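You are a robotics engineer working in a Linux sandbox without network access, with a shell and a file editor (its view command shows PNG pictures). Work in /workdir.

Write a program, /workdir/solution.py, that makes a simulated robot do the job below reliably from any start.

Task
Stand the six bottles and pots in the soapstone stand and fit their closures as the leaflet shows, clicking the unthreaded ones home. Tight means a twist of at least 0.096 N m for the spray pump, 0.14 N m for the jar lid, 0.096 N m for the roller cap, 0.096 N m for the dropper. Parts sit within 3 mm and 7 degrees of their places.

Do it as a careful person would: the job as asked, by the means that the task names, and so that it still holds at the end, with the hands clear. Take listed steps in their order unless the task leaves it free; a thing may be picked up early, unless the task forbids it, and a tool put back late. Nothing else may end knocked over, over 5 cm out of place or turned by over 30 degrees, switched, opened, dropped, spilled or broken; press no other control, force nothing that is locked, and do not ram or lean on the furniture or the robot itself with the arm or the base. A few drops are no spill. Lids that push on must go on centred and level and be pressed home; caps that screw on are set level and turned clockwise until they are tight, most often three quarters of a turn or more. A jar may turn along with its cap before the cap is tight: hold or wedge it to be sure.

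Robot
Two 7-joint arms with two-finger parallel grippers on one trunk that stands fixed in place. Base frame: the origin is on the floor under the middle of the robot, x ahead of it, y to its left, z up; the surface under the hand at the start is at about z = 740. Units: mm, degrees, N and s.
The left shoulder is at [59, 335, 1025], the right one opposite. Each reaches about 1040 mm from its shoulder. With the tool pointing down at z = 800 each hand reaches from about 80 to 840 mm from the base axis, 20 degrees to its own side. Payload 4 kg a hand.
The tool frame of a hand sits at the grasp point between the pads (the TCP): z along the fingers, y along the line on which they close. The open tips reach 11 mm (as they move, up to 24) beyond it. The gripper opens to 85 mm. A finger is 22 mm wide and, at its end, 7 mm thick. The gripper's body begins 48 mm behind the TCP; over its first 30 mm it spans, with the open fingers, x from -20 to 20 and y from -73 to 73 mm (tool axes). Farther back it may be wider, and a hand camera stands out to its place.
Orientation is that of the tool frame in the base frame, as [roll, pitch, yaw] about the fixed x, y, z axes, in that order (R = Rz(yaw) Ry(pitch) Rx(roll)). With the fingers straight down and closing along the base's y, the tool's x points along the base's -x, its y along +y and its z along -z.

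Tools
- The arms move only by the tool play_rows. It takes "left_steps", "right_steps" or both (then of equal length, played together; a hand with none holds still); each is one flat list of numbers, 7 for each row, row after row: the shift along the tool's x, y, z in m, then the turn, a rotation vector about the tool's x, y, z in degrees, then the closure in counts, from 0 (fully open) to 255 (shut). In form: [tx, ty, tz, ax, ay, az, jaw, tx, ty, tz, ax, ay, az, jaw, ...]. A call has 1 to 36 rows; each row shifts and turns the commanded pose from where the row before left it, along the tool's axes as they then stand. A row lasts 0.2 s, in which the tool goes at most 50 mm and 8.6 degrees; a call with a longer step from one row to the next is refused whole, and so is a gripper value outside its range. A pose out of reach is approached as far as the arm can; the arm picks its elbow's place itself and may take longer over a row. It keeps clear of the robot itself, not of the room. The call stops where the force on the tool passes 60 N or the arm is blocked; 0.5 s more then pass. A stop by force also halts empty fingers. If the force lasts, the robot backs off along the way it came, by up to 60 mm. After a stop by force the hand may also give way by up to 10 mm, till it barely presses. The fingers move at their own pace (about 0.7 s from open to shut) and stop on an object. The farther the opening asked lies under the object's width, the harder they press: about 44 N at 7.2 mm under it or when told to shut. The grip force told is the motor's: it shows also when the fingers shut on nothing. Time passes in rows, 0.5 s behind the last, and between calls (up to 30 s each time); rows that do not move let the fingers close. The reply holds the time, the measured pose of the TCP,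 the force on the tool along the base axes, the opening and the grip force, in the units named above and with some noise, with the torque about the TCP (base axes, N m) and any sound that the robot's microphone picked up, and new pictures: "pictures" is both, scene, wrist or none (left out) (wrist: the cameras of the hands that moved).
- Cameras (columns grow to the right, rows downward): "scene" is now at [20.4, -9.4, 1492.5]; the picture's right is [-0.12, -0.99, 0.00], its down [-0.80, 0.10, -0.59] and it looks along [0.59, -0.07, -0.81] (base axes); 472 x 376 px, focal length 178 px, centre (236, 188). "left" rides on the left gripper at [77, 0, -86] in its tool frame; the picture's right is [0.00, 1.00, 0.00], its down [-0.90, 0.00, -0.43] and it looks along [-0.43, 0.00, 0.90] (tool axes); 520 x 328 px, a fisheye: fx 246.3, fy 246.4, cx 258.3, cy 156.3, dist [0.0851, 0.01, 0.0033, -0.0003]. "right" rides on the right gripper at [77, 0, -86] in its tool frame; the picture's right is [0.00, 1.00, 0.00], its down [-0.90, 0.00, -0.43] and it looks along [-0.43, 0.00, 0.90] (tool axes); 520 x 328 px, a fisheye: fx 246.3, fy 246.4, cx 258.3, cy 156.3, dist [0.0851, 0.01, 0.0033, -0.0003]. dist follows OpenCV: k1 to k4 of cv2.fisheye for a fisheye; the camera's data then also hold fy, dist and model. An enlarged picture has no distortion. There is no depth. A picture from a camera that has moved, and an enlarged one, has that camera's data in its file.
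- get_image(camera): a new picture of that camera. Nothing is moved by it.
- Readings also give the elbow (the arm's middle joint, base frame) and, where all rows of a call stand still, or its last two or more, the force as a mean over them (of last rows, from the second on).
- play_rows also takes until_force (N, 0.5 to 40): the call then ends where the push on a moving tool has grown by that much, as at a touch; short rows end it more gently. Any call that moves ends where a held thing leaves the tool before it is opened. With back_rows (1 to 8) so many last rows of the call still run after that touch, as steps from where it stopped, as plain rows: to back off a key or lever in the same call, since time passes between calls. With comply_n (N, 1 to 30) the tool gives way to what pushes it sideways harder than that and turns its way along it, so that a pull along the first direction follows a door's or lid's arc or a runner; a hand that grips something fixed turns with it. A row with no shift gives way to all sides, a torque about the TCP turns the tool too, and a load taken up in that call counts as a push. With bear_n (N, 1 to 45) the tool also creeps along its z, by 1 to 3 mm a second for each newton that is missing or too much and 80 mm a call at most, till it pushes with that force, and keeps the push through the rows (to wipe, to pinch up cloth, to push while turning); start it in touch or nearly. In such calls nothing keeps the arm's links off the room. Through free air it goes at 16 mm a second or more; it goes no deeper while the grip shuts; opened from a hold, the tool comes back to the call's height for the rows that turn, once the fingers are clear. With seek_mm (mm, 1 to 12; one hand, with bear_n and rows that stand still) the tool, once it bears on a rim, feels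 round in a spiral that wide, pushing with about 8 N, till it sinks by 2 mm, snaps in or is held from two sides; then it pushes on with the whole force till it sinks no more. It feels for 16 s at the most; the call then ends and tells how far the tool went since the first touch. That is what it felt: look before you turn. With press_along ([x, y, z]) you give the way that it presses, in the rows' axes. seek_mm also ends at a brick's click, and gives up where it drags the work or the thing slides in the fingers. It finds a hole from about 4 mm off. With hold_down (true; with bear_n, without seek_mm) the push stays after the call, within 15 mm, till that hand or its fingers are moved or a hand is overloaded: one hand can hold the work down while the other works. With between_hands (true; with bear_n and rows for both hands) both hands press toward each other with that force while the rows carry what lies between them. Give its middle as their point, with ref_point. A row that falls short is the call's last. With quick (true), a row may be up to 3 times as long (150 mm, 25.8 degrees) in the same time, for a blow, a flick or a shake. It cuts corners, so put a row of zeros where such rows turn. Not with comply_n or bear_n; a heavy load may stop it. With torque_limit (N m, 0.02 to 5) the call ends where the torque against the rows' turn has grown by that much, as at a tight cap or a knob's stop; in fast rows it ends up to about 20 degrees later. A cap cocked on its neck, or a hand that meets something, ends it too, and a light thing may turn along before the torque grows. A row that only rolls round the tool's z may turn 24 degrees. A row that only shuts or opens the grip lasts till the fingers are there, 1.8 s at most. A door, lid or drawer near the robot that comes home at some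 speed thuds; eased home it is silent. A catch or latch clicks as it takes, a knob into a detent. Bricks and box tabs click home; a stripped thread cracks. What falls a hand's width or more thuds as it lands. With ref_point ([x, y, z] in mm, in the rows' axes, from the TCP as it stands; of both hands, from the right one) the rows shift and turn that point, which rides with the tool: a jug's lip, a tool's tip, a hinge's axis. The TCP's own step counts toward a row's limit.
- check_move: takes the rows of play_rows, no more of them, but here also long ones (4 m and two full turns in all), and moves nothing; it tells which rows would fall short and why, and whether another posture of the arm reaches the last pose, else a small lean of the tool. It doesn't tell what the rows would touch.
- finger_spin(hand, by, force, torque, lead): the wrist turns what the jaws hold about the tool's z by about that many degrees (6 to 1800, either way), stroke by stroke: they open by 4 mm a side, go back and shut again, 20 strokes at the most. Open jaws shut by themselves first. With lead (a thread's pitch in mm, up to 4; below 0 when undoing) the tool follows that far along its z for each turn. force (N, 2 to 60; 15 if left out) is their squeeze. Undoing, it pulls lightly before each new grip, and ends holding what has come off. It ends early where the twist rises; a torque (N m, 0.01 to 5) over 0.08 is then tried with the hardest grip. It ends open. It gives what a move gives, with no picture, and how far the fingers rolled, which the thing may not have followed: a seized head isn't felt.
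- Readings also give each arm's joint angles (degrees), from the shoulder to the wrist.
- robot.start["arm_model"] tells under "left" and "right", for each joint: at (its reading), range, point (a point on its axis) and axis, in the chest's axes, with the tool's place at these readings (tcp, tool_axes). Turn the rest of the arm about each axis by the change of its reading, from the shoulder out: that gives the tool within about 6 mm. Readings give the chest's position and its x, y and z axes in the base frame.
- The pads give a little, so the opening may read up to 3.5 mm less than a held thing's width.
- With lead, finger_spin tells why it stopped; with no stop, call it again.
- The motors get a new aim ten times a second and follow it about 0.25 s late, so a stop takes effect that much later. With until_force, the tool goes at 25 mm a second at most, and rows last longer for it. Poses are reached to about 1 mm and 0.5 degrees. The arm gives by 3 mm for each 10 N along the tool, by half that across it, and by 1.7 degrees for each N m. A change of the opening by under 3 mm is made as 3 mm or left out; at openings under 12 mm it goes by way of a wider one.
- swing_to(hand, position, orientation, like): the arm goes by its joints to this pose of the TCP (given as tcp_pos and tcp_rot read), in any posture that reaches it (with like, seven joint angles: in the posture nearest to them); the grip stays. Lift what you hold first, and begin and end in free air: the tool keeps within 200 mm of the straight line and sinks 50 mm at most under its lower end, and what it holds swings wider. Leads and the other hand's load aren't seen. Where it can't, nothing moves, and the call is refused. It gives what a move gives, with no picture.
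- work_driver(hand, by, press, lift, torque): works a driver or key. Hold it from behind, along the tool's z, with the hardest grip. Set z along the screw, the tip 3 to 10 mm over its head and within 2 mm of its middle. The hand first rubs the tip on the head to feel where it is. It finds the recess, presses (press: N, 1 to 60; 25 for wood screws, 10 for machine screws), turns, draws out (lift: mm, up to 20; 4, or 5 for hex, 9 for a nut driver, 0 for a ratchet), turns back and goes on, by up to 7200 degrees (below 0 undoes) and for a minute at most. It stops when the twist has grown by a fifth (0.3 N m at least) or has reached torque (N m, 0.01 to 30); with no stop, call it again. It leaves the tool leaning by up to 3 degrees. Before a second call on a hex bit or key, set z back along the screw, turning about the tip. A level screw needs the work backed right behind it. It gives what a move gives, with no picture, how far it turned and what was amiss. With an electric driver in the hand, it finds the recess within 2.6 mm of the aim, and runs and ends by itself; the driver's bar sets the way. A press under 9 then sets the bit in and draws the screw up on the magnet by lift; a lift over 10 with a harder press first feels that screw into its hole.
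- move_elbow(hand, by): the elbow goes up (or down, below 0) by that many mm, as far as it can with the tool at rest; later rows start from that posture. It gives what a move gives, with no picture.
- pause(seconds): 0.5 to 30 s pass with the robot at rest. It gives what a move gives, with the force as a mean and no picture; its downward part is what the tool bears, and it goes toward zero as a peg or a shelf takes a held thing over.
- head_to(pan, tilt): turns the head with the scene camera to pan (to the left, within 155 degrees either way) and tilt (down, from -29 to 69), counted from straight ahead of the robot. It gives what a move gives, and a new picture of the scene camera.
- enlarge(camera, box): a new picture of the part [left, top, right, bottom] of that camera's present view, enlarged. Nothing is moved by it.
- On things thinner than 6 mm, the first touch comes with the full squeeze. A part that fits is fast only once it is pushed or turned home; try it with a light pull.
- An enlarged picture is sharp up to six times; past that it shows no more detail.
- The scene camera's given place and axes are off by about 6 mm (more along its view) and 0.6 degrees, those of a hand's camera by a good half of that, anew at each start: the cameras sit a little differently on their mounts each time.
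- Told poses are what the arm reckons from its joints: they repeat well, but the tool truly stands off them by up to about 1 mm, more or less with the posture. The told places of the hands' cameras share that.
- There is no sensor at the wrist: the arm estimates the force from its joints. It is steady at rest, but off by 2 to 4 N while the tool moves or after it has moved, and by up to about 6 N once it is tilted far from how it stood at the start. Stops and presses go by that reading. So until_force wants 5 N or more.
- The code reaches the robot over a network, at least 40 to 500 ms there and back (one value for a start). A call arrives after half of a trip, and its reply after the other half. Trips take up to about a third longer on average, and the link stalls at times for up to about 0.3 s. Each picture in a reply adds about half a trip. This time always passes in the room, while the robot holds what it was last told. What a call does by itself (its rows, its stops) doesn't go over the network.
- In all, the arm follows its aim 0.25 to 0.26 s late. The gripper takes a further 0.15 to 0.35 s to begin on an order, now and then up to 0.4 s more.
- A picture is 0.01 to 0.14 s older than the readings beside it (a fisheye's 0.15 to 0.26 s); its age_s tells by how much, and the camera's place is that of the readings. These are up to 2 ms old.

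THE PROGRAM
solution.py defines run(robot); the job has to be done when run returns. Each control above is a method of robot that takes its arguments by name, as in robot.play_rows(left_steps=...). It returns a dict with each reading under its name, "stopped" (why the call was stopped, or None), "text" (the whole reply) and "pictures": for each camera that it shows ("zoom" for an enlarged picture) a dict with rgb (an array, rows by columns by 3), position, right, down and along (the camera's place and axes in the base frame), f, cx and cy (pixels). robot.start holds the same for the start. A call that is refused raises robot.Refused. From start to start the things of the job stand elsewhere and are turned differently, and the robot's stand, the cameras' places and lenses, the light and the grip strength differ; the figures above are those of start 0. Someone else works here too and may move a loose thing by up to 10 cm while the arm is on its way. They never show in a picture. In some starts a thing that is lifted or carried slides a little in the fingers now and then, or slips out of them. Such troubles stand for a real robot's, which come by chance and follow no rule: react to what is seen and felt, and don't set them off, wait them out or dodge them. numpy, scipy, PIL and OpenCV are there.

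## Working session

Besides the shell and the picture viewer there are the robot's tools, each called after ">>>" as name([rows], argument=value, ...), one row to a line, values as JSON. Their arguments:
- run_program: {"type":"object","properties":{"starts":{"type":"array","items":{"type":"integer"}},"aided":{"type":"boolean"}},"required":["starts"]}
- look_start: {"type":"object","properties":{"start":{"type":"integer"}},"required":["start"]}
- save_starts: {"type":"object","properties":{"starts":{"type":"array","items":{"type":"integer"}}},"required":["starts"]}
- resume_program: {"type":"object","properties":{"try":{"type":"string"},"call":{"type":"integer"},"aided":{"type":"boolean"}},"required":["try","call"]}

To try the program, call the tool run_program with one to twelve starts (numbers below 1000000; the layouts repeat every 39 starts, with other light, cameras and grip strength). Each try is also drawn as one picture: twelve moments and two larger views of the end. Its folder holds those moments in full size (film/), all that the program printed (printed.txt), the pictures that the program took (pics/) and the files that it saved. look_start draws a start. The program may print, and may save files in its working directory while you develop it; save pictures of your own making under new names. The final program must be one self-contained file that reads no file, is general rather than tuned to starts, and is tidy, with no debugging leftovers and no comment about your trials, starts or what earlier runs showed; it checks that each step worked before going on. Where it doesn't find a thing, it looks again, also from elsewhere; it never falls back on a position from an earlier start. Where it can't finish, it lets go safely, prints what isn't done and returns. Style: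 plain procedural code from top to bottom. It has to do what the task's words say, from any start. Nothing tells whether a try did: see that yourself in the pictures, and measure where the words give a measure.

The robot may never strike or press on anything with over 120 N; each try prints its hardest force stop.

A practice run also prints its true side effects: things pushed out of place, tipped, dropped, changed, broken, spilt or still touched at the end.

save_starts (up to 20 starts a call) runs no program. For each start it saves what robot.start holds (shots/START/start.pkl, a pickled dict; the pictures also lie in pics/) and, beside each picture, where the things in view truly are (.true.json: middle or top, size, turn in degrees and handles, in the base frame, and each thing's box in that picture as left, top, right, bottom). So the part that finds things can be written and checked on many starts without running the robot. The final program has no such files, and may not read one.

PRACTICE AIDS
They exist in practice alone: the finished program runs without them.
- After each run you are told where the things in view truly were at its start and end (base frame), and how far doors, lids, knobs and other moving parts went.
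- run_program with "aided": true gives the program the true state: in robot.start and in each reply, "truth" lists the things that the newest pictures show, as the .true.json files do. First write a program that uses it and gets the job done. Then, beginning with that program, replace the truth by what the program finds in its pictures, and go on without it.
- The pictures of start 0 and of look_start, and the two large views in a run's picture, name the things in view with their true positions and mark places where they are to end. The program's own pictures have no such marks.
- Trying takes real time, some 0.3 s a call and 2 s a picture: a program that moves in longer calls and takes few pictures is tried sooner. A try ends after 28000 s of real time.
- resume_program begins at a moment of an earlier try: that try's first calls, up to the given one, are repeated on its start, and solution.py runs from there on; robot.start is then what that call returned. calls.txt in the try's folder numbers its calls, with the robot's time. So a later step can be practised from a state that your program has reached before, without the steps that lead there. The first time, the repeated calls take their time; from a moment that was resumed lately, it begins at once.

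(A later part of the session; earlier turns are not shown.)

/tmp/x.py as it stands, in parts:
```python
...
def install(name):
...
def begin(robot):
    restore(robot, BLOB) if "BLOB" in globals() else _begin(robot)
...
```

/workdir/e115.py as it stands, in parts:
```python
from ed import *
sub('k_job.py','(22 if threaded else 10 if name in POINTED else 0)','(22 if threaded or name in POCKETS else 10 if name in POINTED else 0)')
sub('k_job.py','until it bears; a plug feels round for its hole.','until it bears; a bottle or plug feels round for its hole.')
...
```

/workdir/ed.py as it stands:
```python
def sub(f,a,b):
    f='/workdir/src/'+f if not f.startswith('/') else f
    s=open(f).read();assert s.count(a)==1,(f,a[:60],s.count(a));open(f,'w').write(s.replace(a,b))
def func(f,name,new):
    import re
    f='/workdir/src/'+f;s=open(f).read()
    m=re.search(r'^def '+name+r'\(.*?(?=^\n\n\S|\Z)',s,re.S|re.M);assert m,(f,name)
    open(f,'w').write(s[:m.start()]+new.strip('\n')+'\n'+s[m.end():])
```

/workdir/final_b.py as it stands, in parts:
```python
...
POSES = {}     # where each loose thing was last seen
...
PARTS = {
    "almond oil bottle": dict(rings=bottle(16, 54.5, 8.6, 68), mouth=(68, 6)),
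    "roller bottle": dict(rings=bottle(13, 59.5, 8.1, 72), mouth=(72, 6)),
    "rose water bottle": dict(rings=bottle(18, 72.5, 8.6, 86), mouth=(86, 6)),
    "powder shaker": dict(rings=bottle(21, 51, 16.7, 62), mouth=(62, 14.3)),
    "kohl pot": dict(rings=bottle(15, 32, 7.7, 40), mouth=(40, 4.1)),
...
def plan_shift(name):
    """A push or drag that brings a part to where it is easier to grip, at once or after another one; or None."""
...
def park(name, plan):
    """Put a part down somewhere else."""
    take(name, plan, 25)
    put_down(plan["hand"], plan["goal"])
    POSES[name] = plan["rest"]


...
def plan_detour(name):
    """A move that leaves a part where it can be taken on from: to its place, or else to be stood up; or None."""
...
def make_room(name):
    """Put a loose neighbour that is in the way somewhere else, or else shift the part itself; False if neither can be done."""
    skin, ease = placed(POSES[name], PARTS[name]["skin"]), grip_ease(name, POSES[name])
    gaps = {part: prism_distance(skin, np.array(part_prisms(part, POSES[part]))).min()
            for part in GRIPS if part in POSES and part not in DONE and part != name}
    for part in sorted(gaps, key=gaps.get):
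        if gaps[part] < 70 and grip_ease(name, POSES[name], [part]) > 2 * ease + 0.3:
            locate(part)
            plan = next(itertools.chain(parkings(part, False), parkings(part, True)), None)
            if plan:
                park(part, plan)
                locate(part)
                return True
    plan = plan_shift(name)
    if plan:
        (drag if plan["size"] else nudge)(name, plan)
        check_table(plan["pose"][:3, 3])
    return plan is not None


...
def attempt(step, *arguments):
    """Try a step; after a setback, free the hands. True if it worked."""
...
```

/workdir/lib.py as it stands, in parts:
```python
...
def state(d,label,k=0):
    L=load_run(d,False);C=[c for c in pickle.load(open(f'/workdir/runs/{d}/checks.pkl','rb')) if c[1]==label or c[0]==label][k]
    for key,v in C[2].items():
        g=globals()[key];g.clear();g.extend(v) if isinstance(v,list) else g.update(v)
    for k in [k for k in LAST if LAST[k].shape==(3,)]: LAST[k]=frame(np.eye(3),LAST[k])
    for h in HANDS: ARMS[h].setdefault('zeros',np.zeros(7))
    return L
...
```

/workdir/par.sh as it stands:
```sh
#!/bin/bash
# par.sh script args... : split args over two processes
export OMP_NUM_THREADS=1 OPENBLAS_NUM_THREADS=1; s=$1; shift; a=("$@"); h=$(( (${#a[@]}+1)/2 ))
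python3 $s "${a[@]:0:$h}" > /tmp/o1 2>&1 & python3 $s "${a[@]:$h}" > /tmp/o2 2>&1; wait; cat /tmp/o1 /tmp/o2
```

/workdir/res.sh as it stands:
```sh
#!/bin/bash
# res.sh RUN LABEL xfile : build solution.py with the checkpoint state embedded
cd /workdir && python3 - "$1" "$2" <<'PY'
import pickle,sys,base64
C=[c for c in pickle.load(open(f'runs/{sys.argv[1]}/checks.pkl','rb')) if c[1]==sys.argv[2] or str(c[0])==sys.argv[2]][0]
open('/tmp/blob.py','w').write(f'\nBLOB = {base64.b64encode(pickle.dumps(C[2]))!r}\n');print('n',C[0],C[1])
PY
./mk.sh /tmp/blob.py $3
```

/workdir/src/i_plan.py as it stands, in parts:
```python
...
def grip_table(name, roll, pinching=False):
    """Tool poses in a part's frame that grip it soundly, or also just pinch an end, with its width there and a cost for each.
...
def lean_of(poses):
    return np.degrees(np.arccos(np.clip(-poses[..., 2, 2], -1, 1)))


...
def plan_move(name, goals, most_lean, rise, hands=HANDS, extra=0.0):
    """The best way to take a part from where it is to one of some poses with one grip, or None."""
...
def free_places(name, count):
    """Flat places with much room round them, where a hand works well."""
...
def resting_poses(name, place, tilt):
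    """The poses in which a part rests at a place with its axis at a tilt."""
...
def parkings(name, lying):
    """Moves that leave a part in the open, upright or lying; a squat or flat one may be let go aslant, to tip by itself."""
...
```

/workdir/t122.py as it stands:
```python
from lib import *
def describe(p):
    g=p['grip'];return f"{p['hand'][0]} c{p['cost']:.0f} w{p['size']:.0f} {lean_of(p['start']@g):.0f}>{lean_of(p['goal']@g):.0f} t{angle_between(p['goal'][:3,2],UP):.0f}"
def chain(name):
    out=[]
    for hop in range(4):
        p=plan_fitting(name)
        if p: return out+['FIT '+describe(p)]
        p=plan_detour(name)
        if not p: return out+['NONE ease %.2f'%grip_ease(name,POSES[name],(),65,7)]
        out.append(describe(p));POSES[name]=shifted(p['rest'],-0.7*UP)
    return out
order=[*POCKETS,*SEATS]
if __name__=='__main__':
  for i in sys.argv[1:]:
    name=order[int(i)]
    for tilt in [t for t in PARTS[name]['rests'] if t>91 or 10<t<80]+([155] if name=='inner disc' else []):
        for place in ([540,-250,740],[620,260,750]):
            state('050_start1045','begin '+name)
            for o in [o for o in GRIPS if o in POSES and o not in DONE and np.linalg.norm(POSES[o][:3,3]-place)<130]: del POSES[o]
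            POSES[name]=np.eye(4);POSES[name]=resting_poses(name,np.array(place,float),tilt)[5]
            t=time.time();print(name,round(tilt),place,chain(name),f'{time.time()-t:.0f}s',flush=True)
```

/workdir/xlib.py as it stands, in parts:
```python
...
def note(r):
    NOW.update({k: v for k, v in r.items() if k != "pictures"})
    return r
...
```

```bash
cd /workdir && cat > /tmp/t.py <<'E'
def upset(name, trial):
    locate(name)
    plan = next(parkings(name, False))
    table = grip_table(name, 0)
    keep = (np.abs(lean_of(table[0]) - 40) < 11) & (table[1] < 20)
    PARTS[name][0, False] = [c[keep] for c in table]
    for slant, place in itertools.product((115, 105), free_places(name, 5)[trial:]):
        plan = plan_move(name, resting_poses(name, place, slant), 80, 25)
        if plan: break
    PARTS[name][0, False] = table
    note("TEST turn over", describe(plan))
    park(name, dict(plan, rest=resting_poses(name, place, 180)[0]))
def _run(robot):
    begin(robot)
    name = "inner disc"
    install("cream jar")
    for trial in range(2):
        any(attempt(upset, name, trial) for _ in range(3))
        if trial == 1: break
        for hop in range(3):
            locate(name)
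            if POSES[name][2, 2] > 0.9: break
            plan = plan_detour(name)
            note("TEST detour", plan and describe(plan))
            attempt(park, name, plan)
    attempt(install, name)
E
sed -i '/plan = next(parkings/d' /tmp/t.py; cat > t123.py <<'E'
from t122 import *
state('050_start1045','begin almond oil bottle');name='inner disc'
locate=park=lambda *a:0;note=print
exec(open('/tmp/t.py').read());upset(name,0);upset(name,1)
E
python3 t123.py; cat x5.py /tmp/t.py > /tmp/x.py; ./res.sh 050_start1045 "begin almond oil bottle" /tmp/x.py
```

```text
TEST turn over l c15 w12 50>65 t115
TEST turn over r c13 w12 50>65 t115
n 157 begin almond oil bottle
```

>>> resume_program(try="050_start1045", call=157)

```text
start 1045: the program ran to its end; ended at 707 s after 285 calls; force stops 0; side effects: none; picture: runs/053_start1045/film.png
truly, at the start (base frame, mm): soapstone stand middle [524.0, -114.0, 751.0], turned 1.0 degrees; rose water bottle middle [743.0, 140.0, 793.0], turned 19.0 degrees; roller bottle middle [498.0, 381.0, 753.0], turned -127.0 degrees; almond oil bottle middle [665.0, -456.0, 784.0], turned 51.0 degrees; cream jar middle [618.0, 285.0, 767.0], turned -117.0 degrees; kohl pot middle [706.0, -340.0, 770.0], turned 86.0 degrees; powder shaker middle [548.0, -370.0, 781.0], turned 118.0 degrees; inner disc middle [604.0, 206.0, 757.0], turned -64.0 degrees; spray pump middle [741.0, 234.0, 762.0], turned -68.0 degrees; spray nozzle middle [674.0, 117.0, 757.0], turned -99.0 degrees; spray cap middle [731.0, -78.0, 753.0], turned 150.0 degrees; jar lid middle [603.0, 70.0, 762.0], turned -131.0 degrees; roller ball insert middle [495.0, 133.0, 758.0], turned 74.0 degrees; roller cap middle [439.0, 293.0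, 752.0], turned 112.0 degrees; dropper middle [595.0, -480.0, 763.0], turned 169.0 degrees; sifter middle [422.0, -477.0, 747.0], turned 43.0 degrees
truly, at the end (base frame, mm): soapstone stand middle [524.0, -114.0, 751.0], turned 1.0 degrees; rose water bottle middle [743.0, 140.0, 793.0], turned 19.0 degrees; roller bottle middle [498.0, 381.0, 753.0], turned -127.0 degrees; almond oil bottle middle [665.0, -456.0, 784.0], turned 51.0 degrees; cream jar middle [443.0, -146.0, 767.0], turned -179.0 degrees; kohl pot middle [706.0, -340.0, 770.0], turned 86.0 degrees; powder shaker middle [548.0, -370.0, 781.0], turned 118.0 degrees; inner disc middle [443.0, -146.0, 787.0], turned 73.0 degrees; spray pump middle [741.0, 234.0, 762.0], turned -68.0 degrees; spray cap middle [731.0, -78.0, 753.0], turned 150.0 degrees; jar lid middle [603.0, 70.0, 762.0], turned -131.0 degrees; roller ball insert middle [494.0, 132.0, 758.0], turned 90.0 degrees; roller cap middle [439.0, 293.0, 752.0], turned 112.0 degrees; dropper middle [595.0, -480.0, 763.0], turned 169.0 degrees; sifter middle [422.0, -477.0, 747.0], turned 43.0 degrees; shaker cap middle [473.0, -341.0, 761.0], turned -78.0 degrees
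not done: ['almond oil bottle', 'roller bottle', 'rose water bottle', 'powder shaker', 'kohl pot', 'spray pump', 'spray nozzle', 'spray cap', 'roller ball insert', 'roller cap', 'dropper', 'jar lid', 'kohl stick', 'sifter', 'shaker cap'] 37 186
```

```bash
cd /workdir; cp final_b.py solution.py; cut -c1-170 runs/053_start1045/notes.txt | grep -v "  press\|arrive\|last look" | sed -n '10,200p'
```

```text
41 276s v10 seated cream jar 0.63 (0.81 -0.86 0.82) 0.11
53 290s v14 inspect inner disc 0.87 <[604.4 206.  751.2] t0.0> (0.87 0.87)
53 290s v14 TEST turn over r c13.6 w12 pl13 pick50 put65 tipz9
62 312s v15 grip inner disc 11.60 12.00 42.40 (0.10 -0.40 4.90)
66 316s v16 hold inner disc 0.48 0.48 [ 0.05  0.03 -0.2 ] [-0.   -0.51  0.  ] 12.00
73 332s v17 hold inner disc 0.51 0.51 [-0.33 -0.2  -0.28] [-0.02 -0.52  0.02] 12.00
75 337s v17 put down 12.03 [-0.08 -0.25  0.04]
92 365s v21 inspect inner disc 0.80 <[597.4 199.  763.7] t179.9> (-0.45 0.80)
92 365s v21 TEST detour r c12.6 w41 pl13 pick62 put48 tipz1
101 390s v22 grip inner disc 41.00 40.90 20.80 (0.00 -2.40 1.20)
104 392s v23 hold inner disc 0.62 0.62 [ 0.02 -0.39 -0.18] [0.02 0.1  0.03] 40.90
106 400s v23 REFUSED [ 32.1  52.1  -5.8  94.4  54.  -25.6  57.1] [ 31.77  50.38  -7.11  89.5   72.83 -14.22 128.04] (right)
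111 409s v24 hold inner disc 0.63 0.63 [0.35 0.11 0.27] [-0.   -0.83 -0.  ] 40.90
113 414s v24 put down 12.61 [0.09 0.44 0.6 ]
129 440s v28 inspect inner disc 0.85 <[600.8 180.7 750.9] t0.0> (-0.44 0.85)
141 455s v32 inspect inner disc 0.93 <[600.8 180.7 751.3] t0.0> (0.93 0.93)
141 455s v32 TEST turn over l c13.9 w12 pl13 pick50 put65 tipz9
149 473s v33 grip inner disc 11.60 12.00 41.60 (-0.50 -1.20 1.90)
153 476s v34 hold inner disc 0.45 0.45 [0.41 0.25 0.13] [ 0.02 -0.28 -0.02] 12.00
162 498s v35 hold inner disc -0.02 -0.02 [-0.07  0.01 -0.05] [-0.    0.19  0.01] 12.00
164 503s v35 put down 10.05 [ 0.61 -0.4  -1.97]
166 506s v35 CHECKPOINT begin inner disc
182 532s v39 inspect inner disc 0.75 <[584.6 259.  763.9] t179.9> (-0.49 0.75)
182 532s v39 plan inner disc None r c13.5 w41 pl13 pick62 put58 tipz1
190 554s v40 grip inner disc 41.00 40.90 20.40 (-1.40 -0.20 1.30)
193 557s v41 hold inner disc 0.67 0.67 [-0.07 -0.54  0.3 ] [0.06 0.02 0.11] 40.90
200 573s v42 hold inner disc 0.60 0.60 [-0.67 -0.02  1.15] [ 0.02 -2.12  0.03] 40.90
202 577s v42 put down 12.26 [-0.93 -0.01  0.24]
218 607s v46 inspect inner disc 0.82 <[592.5 152.3 751.1] t0.1> (-0.43 0.82)
218 607s v46 plan inner disc l c7.2 w12 pl13 pick10 put10 tipz8 None
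224 619s v47 grip inner disc 11.60 12.00 41.60 (-0.30 0.50 0.90)
227 621s v48 hold inner disc 0.60 0.60 [ 0.01  0.54 -0.33] [ 0.05 -0.01 -0.01] 12.00
232 628s v49 hold inner disc 0.57 0.57 [ 0.41  0.46 -0.06] [ 0.06  0.01 -0.01] 12.00
232 628s v49 seat inner disc (0.74 0.53) [-0.02  0.47 -0.04] [-0.01  0.01 -0.04]
234 632s v49 down [-0.12 -0.48  0.45] [ 0.8 -0.7  0.8] 12.00 False
234 632s v49 CHECKPOINT down inner disc
245 646s v49 pressed [ 0.21 -0.72 -3.05] [ 2.2 -2.3  5. ] 12.00 False
257 662s v52   stack [ 0.16 -0.47  0.  ]
257 662s v52 seated inner disc 0.80 (0.64 0.92 0.21) 
257 662s v52 upright inner disc right 0.00 0 [ 26.  28.  -0. 106.   0.  45.  -6.]
284 707s v55   stack [ 0.25 -0.18  0.  ]
284 707s v55 seated inner disc 0.88 (0.44 0.70 0.04) 
```

```bash
cd /workdir && grep -n "PUSHED\b" src/[a-j]*.py; grep -n "^PUSHED" -B12 -A4 src/*.py | cut -c1-170; for d in runs/050_*; do echo $d $(stat -c '%w' $d/trace.txt | cut -c12-19) $(stat -c '%y' $d/solution.py $d/trace.txt $d/film.png | cut -c12-19); done; cat mkfinal.py | head -50
```

```text
src/a_kin.py:36:PUSHED = []    # parts that have been pushed again after being set in, once for each push
src/a_kin.py-24-NOW = {}       # its newest readings
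src/a_kin.py-25-ARMS = {}      # joint axes of each arm
src/a_kin.py-26-CAMERAS = {}   # lens, mount and measured correction of each hand's camera
src/a_kin.py-27-ROOM = {}      # table, walls, boards and what else stays where it is
src/a_kin.py-28-POSES = {}     # where each loose thing was last seen
src/a_kin.py-29-LAST = {}      # the pose in which each lost thing was last known
src/a_kin.py-30-SNAGS = []     # tool poses at which a grip went wrong
src/a_kin.py-31-HELD = {}      # hand: (part, its pose in the tool frame)
src/a_kin.py-32-GRIPPED = {}   # hand: that pose when the jaws closed on the part, or after it last slid
src/a_kin.py-33-TAKEN = {}     # hand: where that part was picked up
src/a_kin.py-34-DONE = []      # parts that are in their places
src/a_kin.py-35-FAST = []      # closures that have clicked home or got tight
src/a_kin.py:36:PUSHED = []    # parts that have been pushed again after being set in, once for each push
src/a_kin.py-37-DOUBTED = []   # parts whose place was not seen from over it at the first go
src/a_kin.py-38-RECENT = []    # the views whose colours are kept at hand
src/a_kin.py-39-JAWS = {}      # hand: opening asked for
src/a_kin.py-40-
runs/050_start1041 01:16:53 01:16:46 02:34:09 00:00:00
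runs/050_start1042 01:17:12 01:17:06 02:41:54 00:00:00
runs/050_start1043 01:17:17 01:17:09 02:26:34 00:00:00
runs/050_start1044 01:16:37 01:16:30 02:29:59 00:00:00
runs/050_start1045 01:17:17 01:17:09 02:30:04 00:00:00
runs/050_start1046 01:16:55 01:16:48 02:33:10 00:00:00
runs/050_start1047 01:16:36 01:16:30 02:33:11 00:00:00
runs/050_start1048 01:17:18 01:17:09 04:25:38 00:00:00
runs/050_start1049 01:16:54 01:16:49 02:34:48 00:00:00
runs/050_start1050 01:16:53 01:16:48 02:16:30 00:00:00
runs/050_start1051 01:16:35 01:16:29 02:20:11 00:00:00
runs/050_start1052 01:16:37 01:16:30 02:39:00 00:00:00
import ast,glob,re,sys
s=''.join(open(f).read() for f in sorted(glob.glob('src/[a-x]_*.py')))
drop=set()
for n in ast.walk(ast.parse(s)):
    if isinstance(n,ast.Expr) and isinstance(n.value,ast.Call) and getattr(n.value.func,'id','') in('note','log_state','checkpoint'):
        drop|=set(range(n.lineno,n.end_lineno+1))
    if isinstance(n,ast.FunctionDef) and n.name=='log_state': drop|=set(range(n.lineno,n.end_lineno+3))
s=''.join(l for k,l in enumerate(s.splitlines(True),1) if k not in drop)
for a,b in (('touched = feel(','feel('),('best = first = ','best = ')):
    assert s.count(a)==1,a; s=s.replace(a,b)
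t=ast.parse(s)
names=[n.id for n in ast.walk(t) if isinstance(n,ast.Name) and isinstance(n.ctx,ast.Load)]
top={n.name for n in t.body if isinstance(n,(ast.FunctionDef,ast.ClassDef))}|{x.id for n in t.body if isinstance(n,ast.Assign) for y in n.targets for x in ast.walk(y) if isinstance(x,ast.Name)}
print('unused top:',[n for n in top if n not in names and n!='run'])
import builtins
for f in [n for n in t.body if isinstance(n,ast.FunctionDef)]:
    st={x.id for x in ast.walk(f) if isinstance(x,ast.Name) and isinstance(x.ctx,ast.Store)}|{x.arg for x in ast.walk(f) if isinstance(x,ast.arg)}|{x.name for x in ast.walk(f) if isinstance(x,(ast.FunctionDef,ast.ExceptHandler)) and x is not f and x.name}
    ld={x.id for x in ast.walk(f) if isinstance(x,ast.Name) and isinstance(x.ctx,ast.Load)}
    un=st-ld-{'_'};ud=ld-st-top-set(dir(builtins))-{'np','cv2','ndimage','optimize','Rotation','itertools'}
    if un or ud: print(f.name,'unused',un,'undefined',ud)
open(sys.argv[1],'w').write(s);print(s.count('\n'),'lines; longest',max(map(len,s.splitlines())))
```

```bash
cd /workdir && cat > e119.py <<'E'
from ed import *
sub('a_kin.py','DOUBTED = []   #','SHIFTED = []   # parts that have been moved along the table to get at them, once for each move\nDOUBTED = []   #')
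sub('k_job.py','''    plan = plan_shift(name)
    if plan:
''','''    plan = plan_shift(name) if SHIFTED.count(name) < 14 else None
    if plan:
        SHIFTED.append(name)
''')
E
python3 e119.py && python3 mkfinal.py final_c.py && cp final_c.py solution.py && python3 -m py_compile solution.py && ./par.sh fake.py 12 15 | tail -4; cp final_c.py solution.py; diff final_b.py final_c.py; grep -n "open(\|pickle\|note(\|checkpoint\|truth\|print(" solution.py; head -22 solution.py; grep -n "#" solution.py | grep -v "^[0-9]*:# ----" | cut -c1-150 | tail -22
```

```text
unused top: []
2769 lines; longest 130
== 12 62s swings 105
== 15 69s swings 84
36a37
> SHIFTED = []   # parts that have been moved along the table to get at them, once for each move
2059c2060
<     """Moves that leave a part in the open, upright or lying; a squat one may be let go aslant, to tip by itself."""
---
>     """Moves that leave a part in the open, upright or lying; a squat or flat one may be let go aslant, to tip by itself."""
2061c2062
<     tilt = min(shape["rests"], key=lambda rest: abs(rest - 90)) if lying else 0
---
>     tilt = min(shape["rests"], key=lambda rest: abs(rest - 95)) if lying else 0
2063c2064,2065
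<     if (abs(tilt - 90) > 15 if lying else name in SLEEVED) or not grip_ease(name, POSES[name], (), 65, 7):
---
>     slants = (0, 50, 60, 70) if name in LAID else (0, 20) if squat else (0,)
>     if name in SLEEVED and not lying or not grip_ease(name, POSES[name], (), 65, 7):
2065c2067
<     for slant, place in itertools.product((0, 20) if squat else (0,), free_places(name, 6)):
---
>     for slant, place in itertools.product(slants, free_places(name, 6)):
2482c2484
<     plan = plan_shift(name)
---
>     plan = plan_shift(name) if SHIFTED.count(name) < 14 else None
2483a2486
>         SHIFTED.append(name)
2746:        print(f"Setback: {trouble}.")
2750:        print(f"Setback: {trouble}.")
2769:    print(f"Not done: {', '.join(undone)}." if undone else "All parts are in place.")
"""Stand six bottles and pots in the soapstone stand and fit their closures in the leaflet's order.

The head camera finds the table and the stand; the hands' cameras are calibrated on the stand and find each part by its
colour and outline. Part by part, the program then looks closely, plans a grip (standing the part up or moving it into
the open first if need be), lowers it into its place by feel, presses it till it clicks or screws it till it is tight,
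and looks whether it sits right. After a setback it frees the hands, looks again and tries anew.

Poses are 4 x 4 matrices in the base frame; units are mm, degrees and N. A part's z runs from its foot to its top.
"""
import itertools

import cv2
import numpy as np
from scipy import ndimage, optimize
from scipy.spatial.transform import Rotation

HANDS = ("left", "right")
UP = np.array([0.0, 0.0, 1.0])
TABLE = 740.0
SHELF = 1530.0   # the arms stay under the height of the wall shelf
BACK = 45.0    # how far from a grip the hand comes and goes along its fingers
REST = {"left": [250, 325, 1120], "right": [280, -540, 1080]}
27:ROOM = {}      # table, walls, boards and what else stays where it is
28:POSES = {}     # where each loose thing was last seen
29:LAST = {}      # the pose in which each lost thing was last known
30:SNAGS = []     # tool poses at which a grip went wrong
31:HELD = {}      # hand: (part, its pose in the tool frame)
32:GRIPPED = {}   # hand: that pose when the jaws closed on the part, or after it last slid
33:TAKEN = {}     # hand: where that part was picked up
34:DONE = []      # parts that are in their places
35:FAST = []      # closures that have clicked home or got tight
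36:PUSHED = []    # parts that have been pushed again after being set in, once for each push
37:SHIFTED = []   # parts that have been moved along the table to get at them, once for each move
38:DOUBTED = []   # parts whose place was not seen from over it at the first go
39:RECENT = []    # the views whose colours are kept at hand
40:JAWS = {}      # hand: opening asked for
47:TROUBLES = (Setback, ValueError, LookupError, ArithmeticError, cv2.error)   # also pictures that nothing can be reckoned from
230:SLEEVE_FLOOR = 3.5    # how high the tip of a part is when it stands in its sleeve
234:# A colour is a stretch between two tints, taken against the stand's, and a tolerance.
248:# Parts with no flat top, and the ways to press them: how high on them the fingertips are, and how wide they grip.
250:LAID = ("inner disc",)    # lies on its rim and has no catch
255:# Stretches along its axis by which each part may be gripped.
262:# In the leaflet's order: what each closure goes on, its height on that when home, and its twist in N m if threaded.
2627:        set_jaws(hand, 0)    # lest the pocket's rim push the bottle up in the fingers
```

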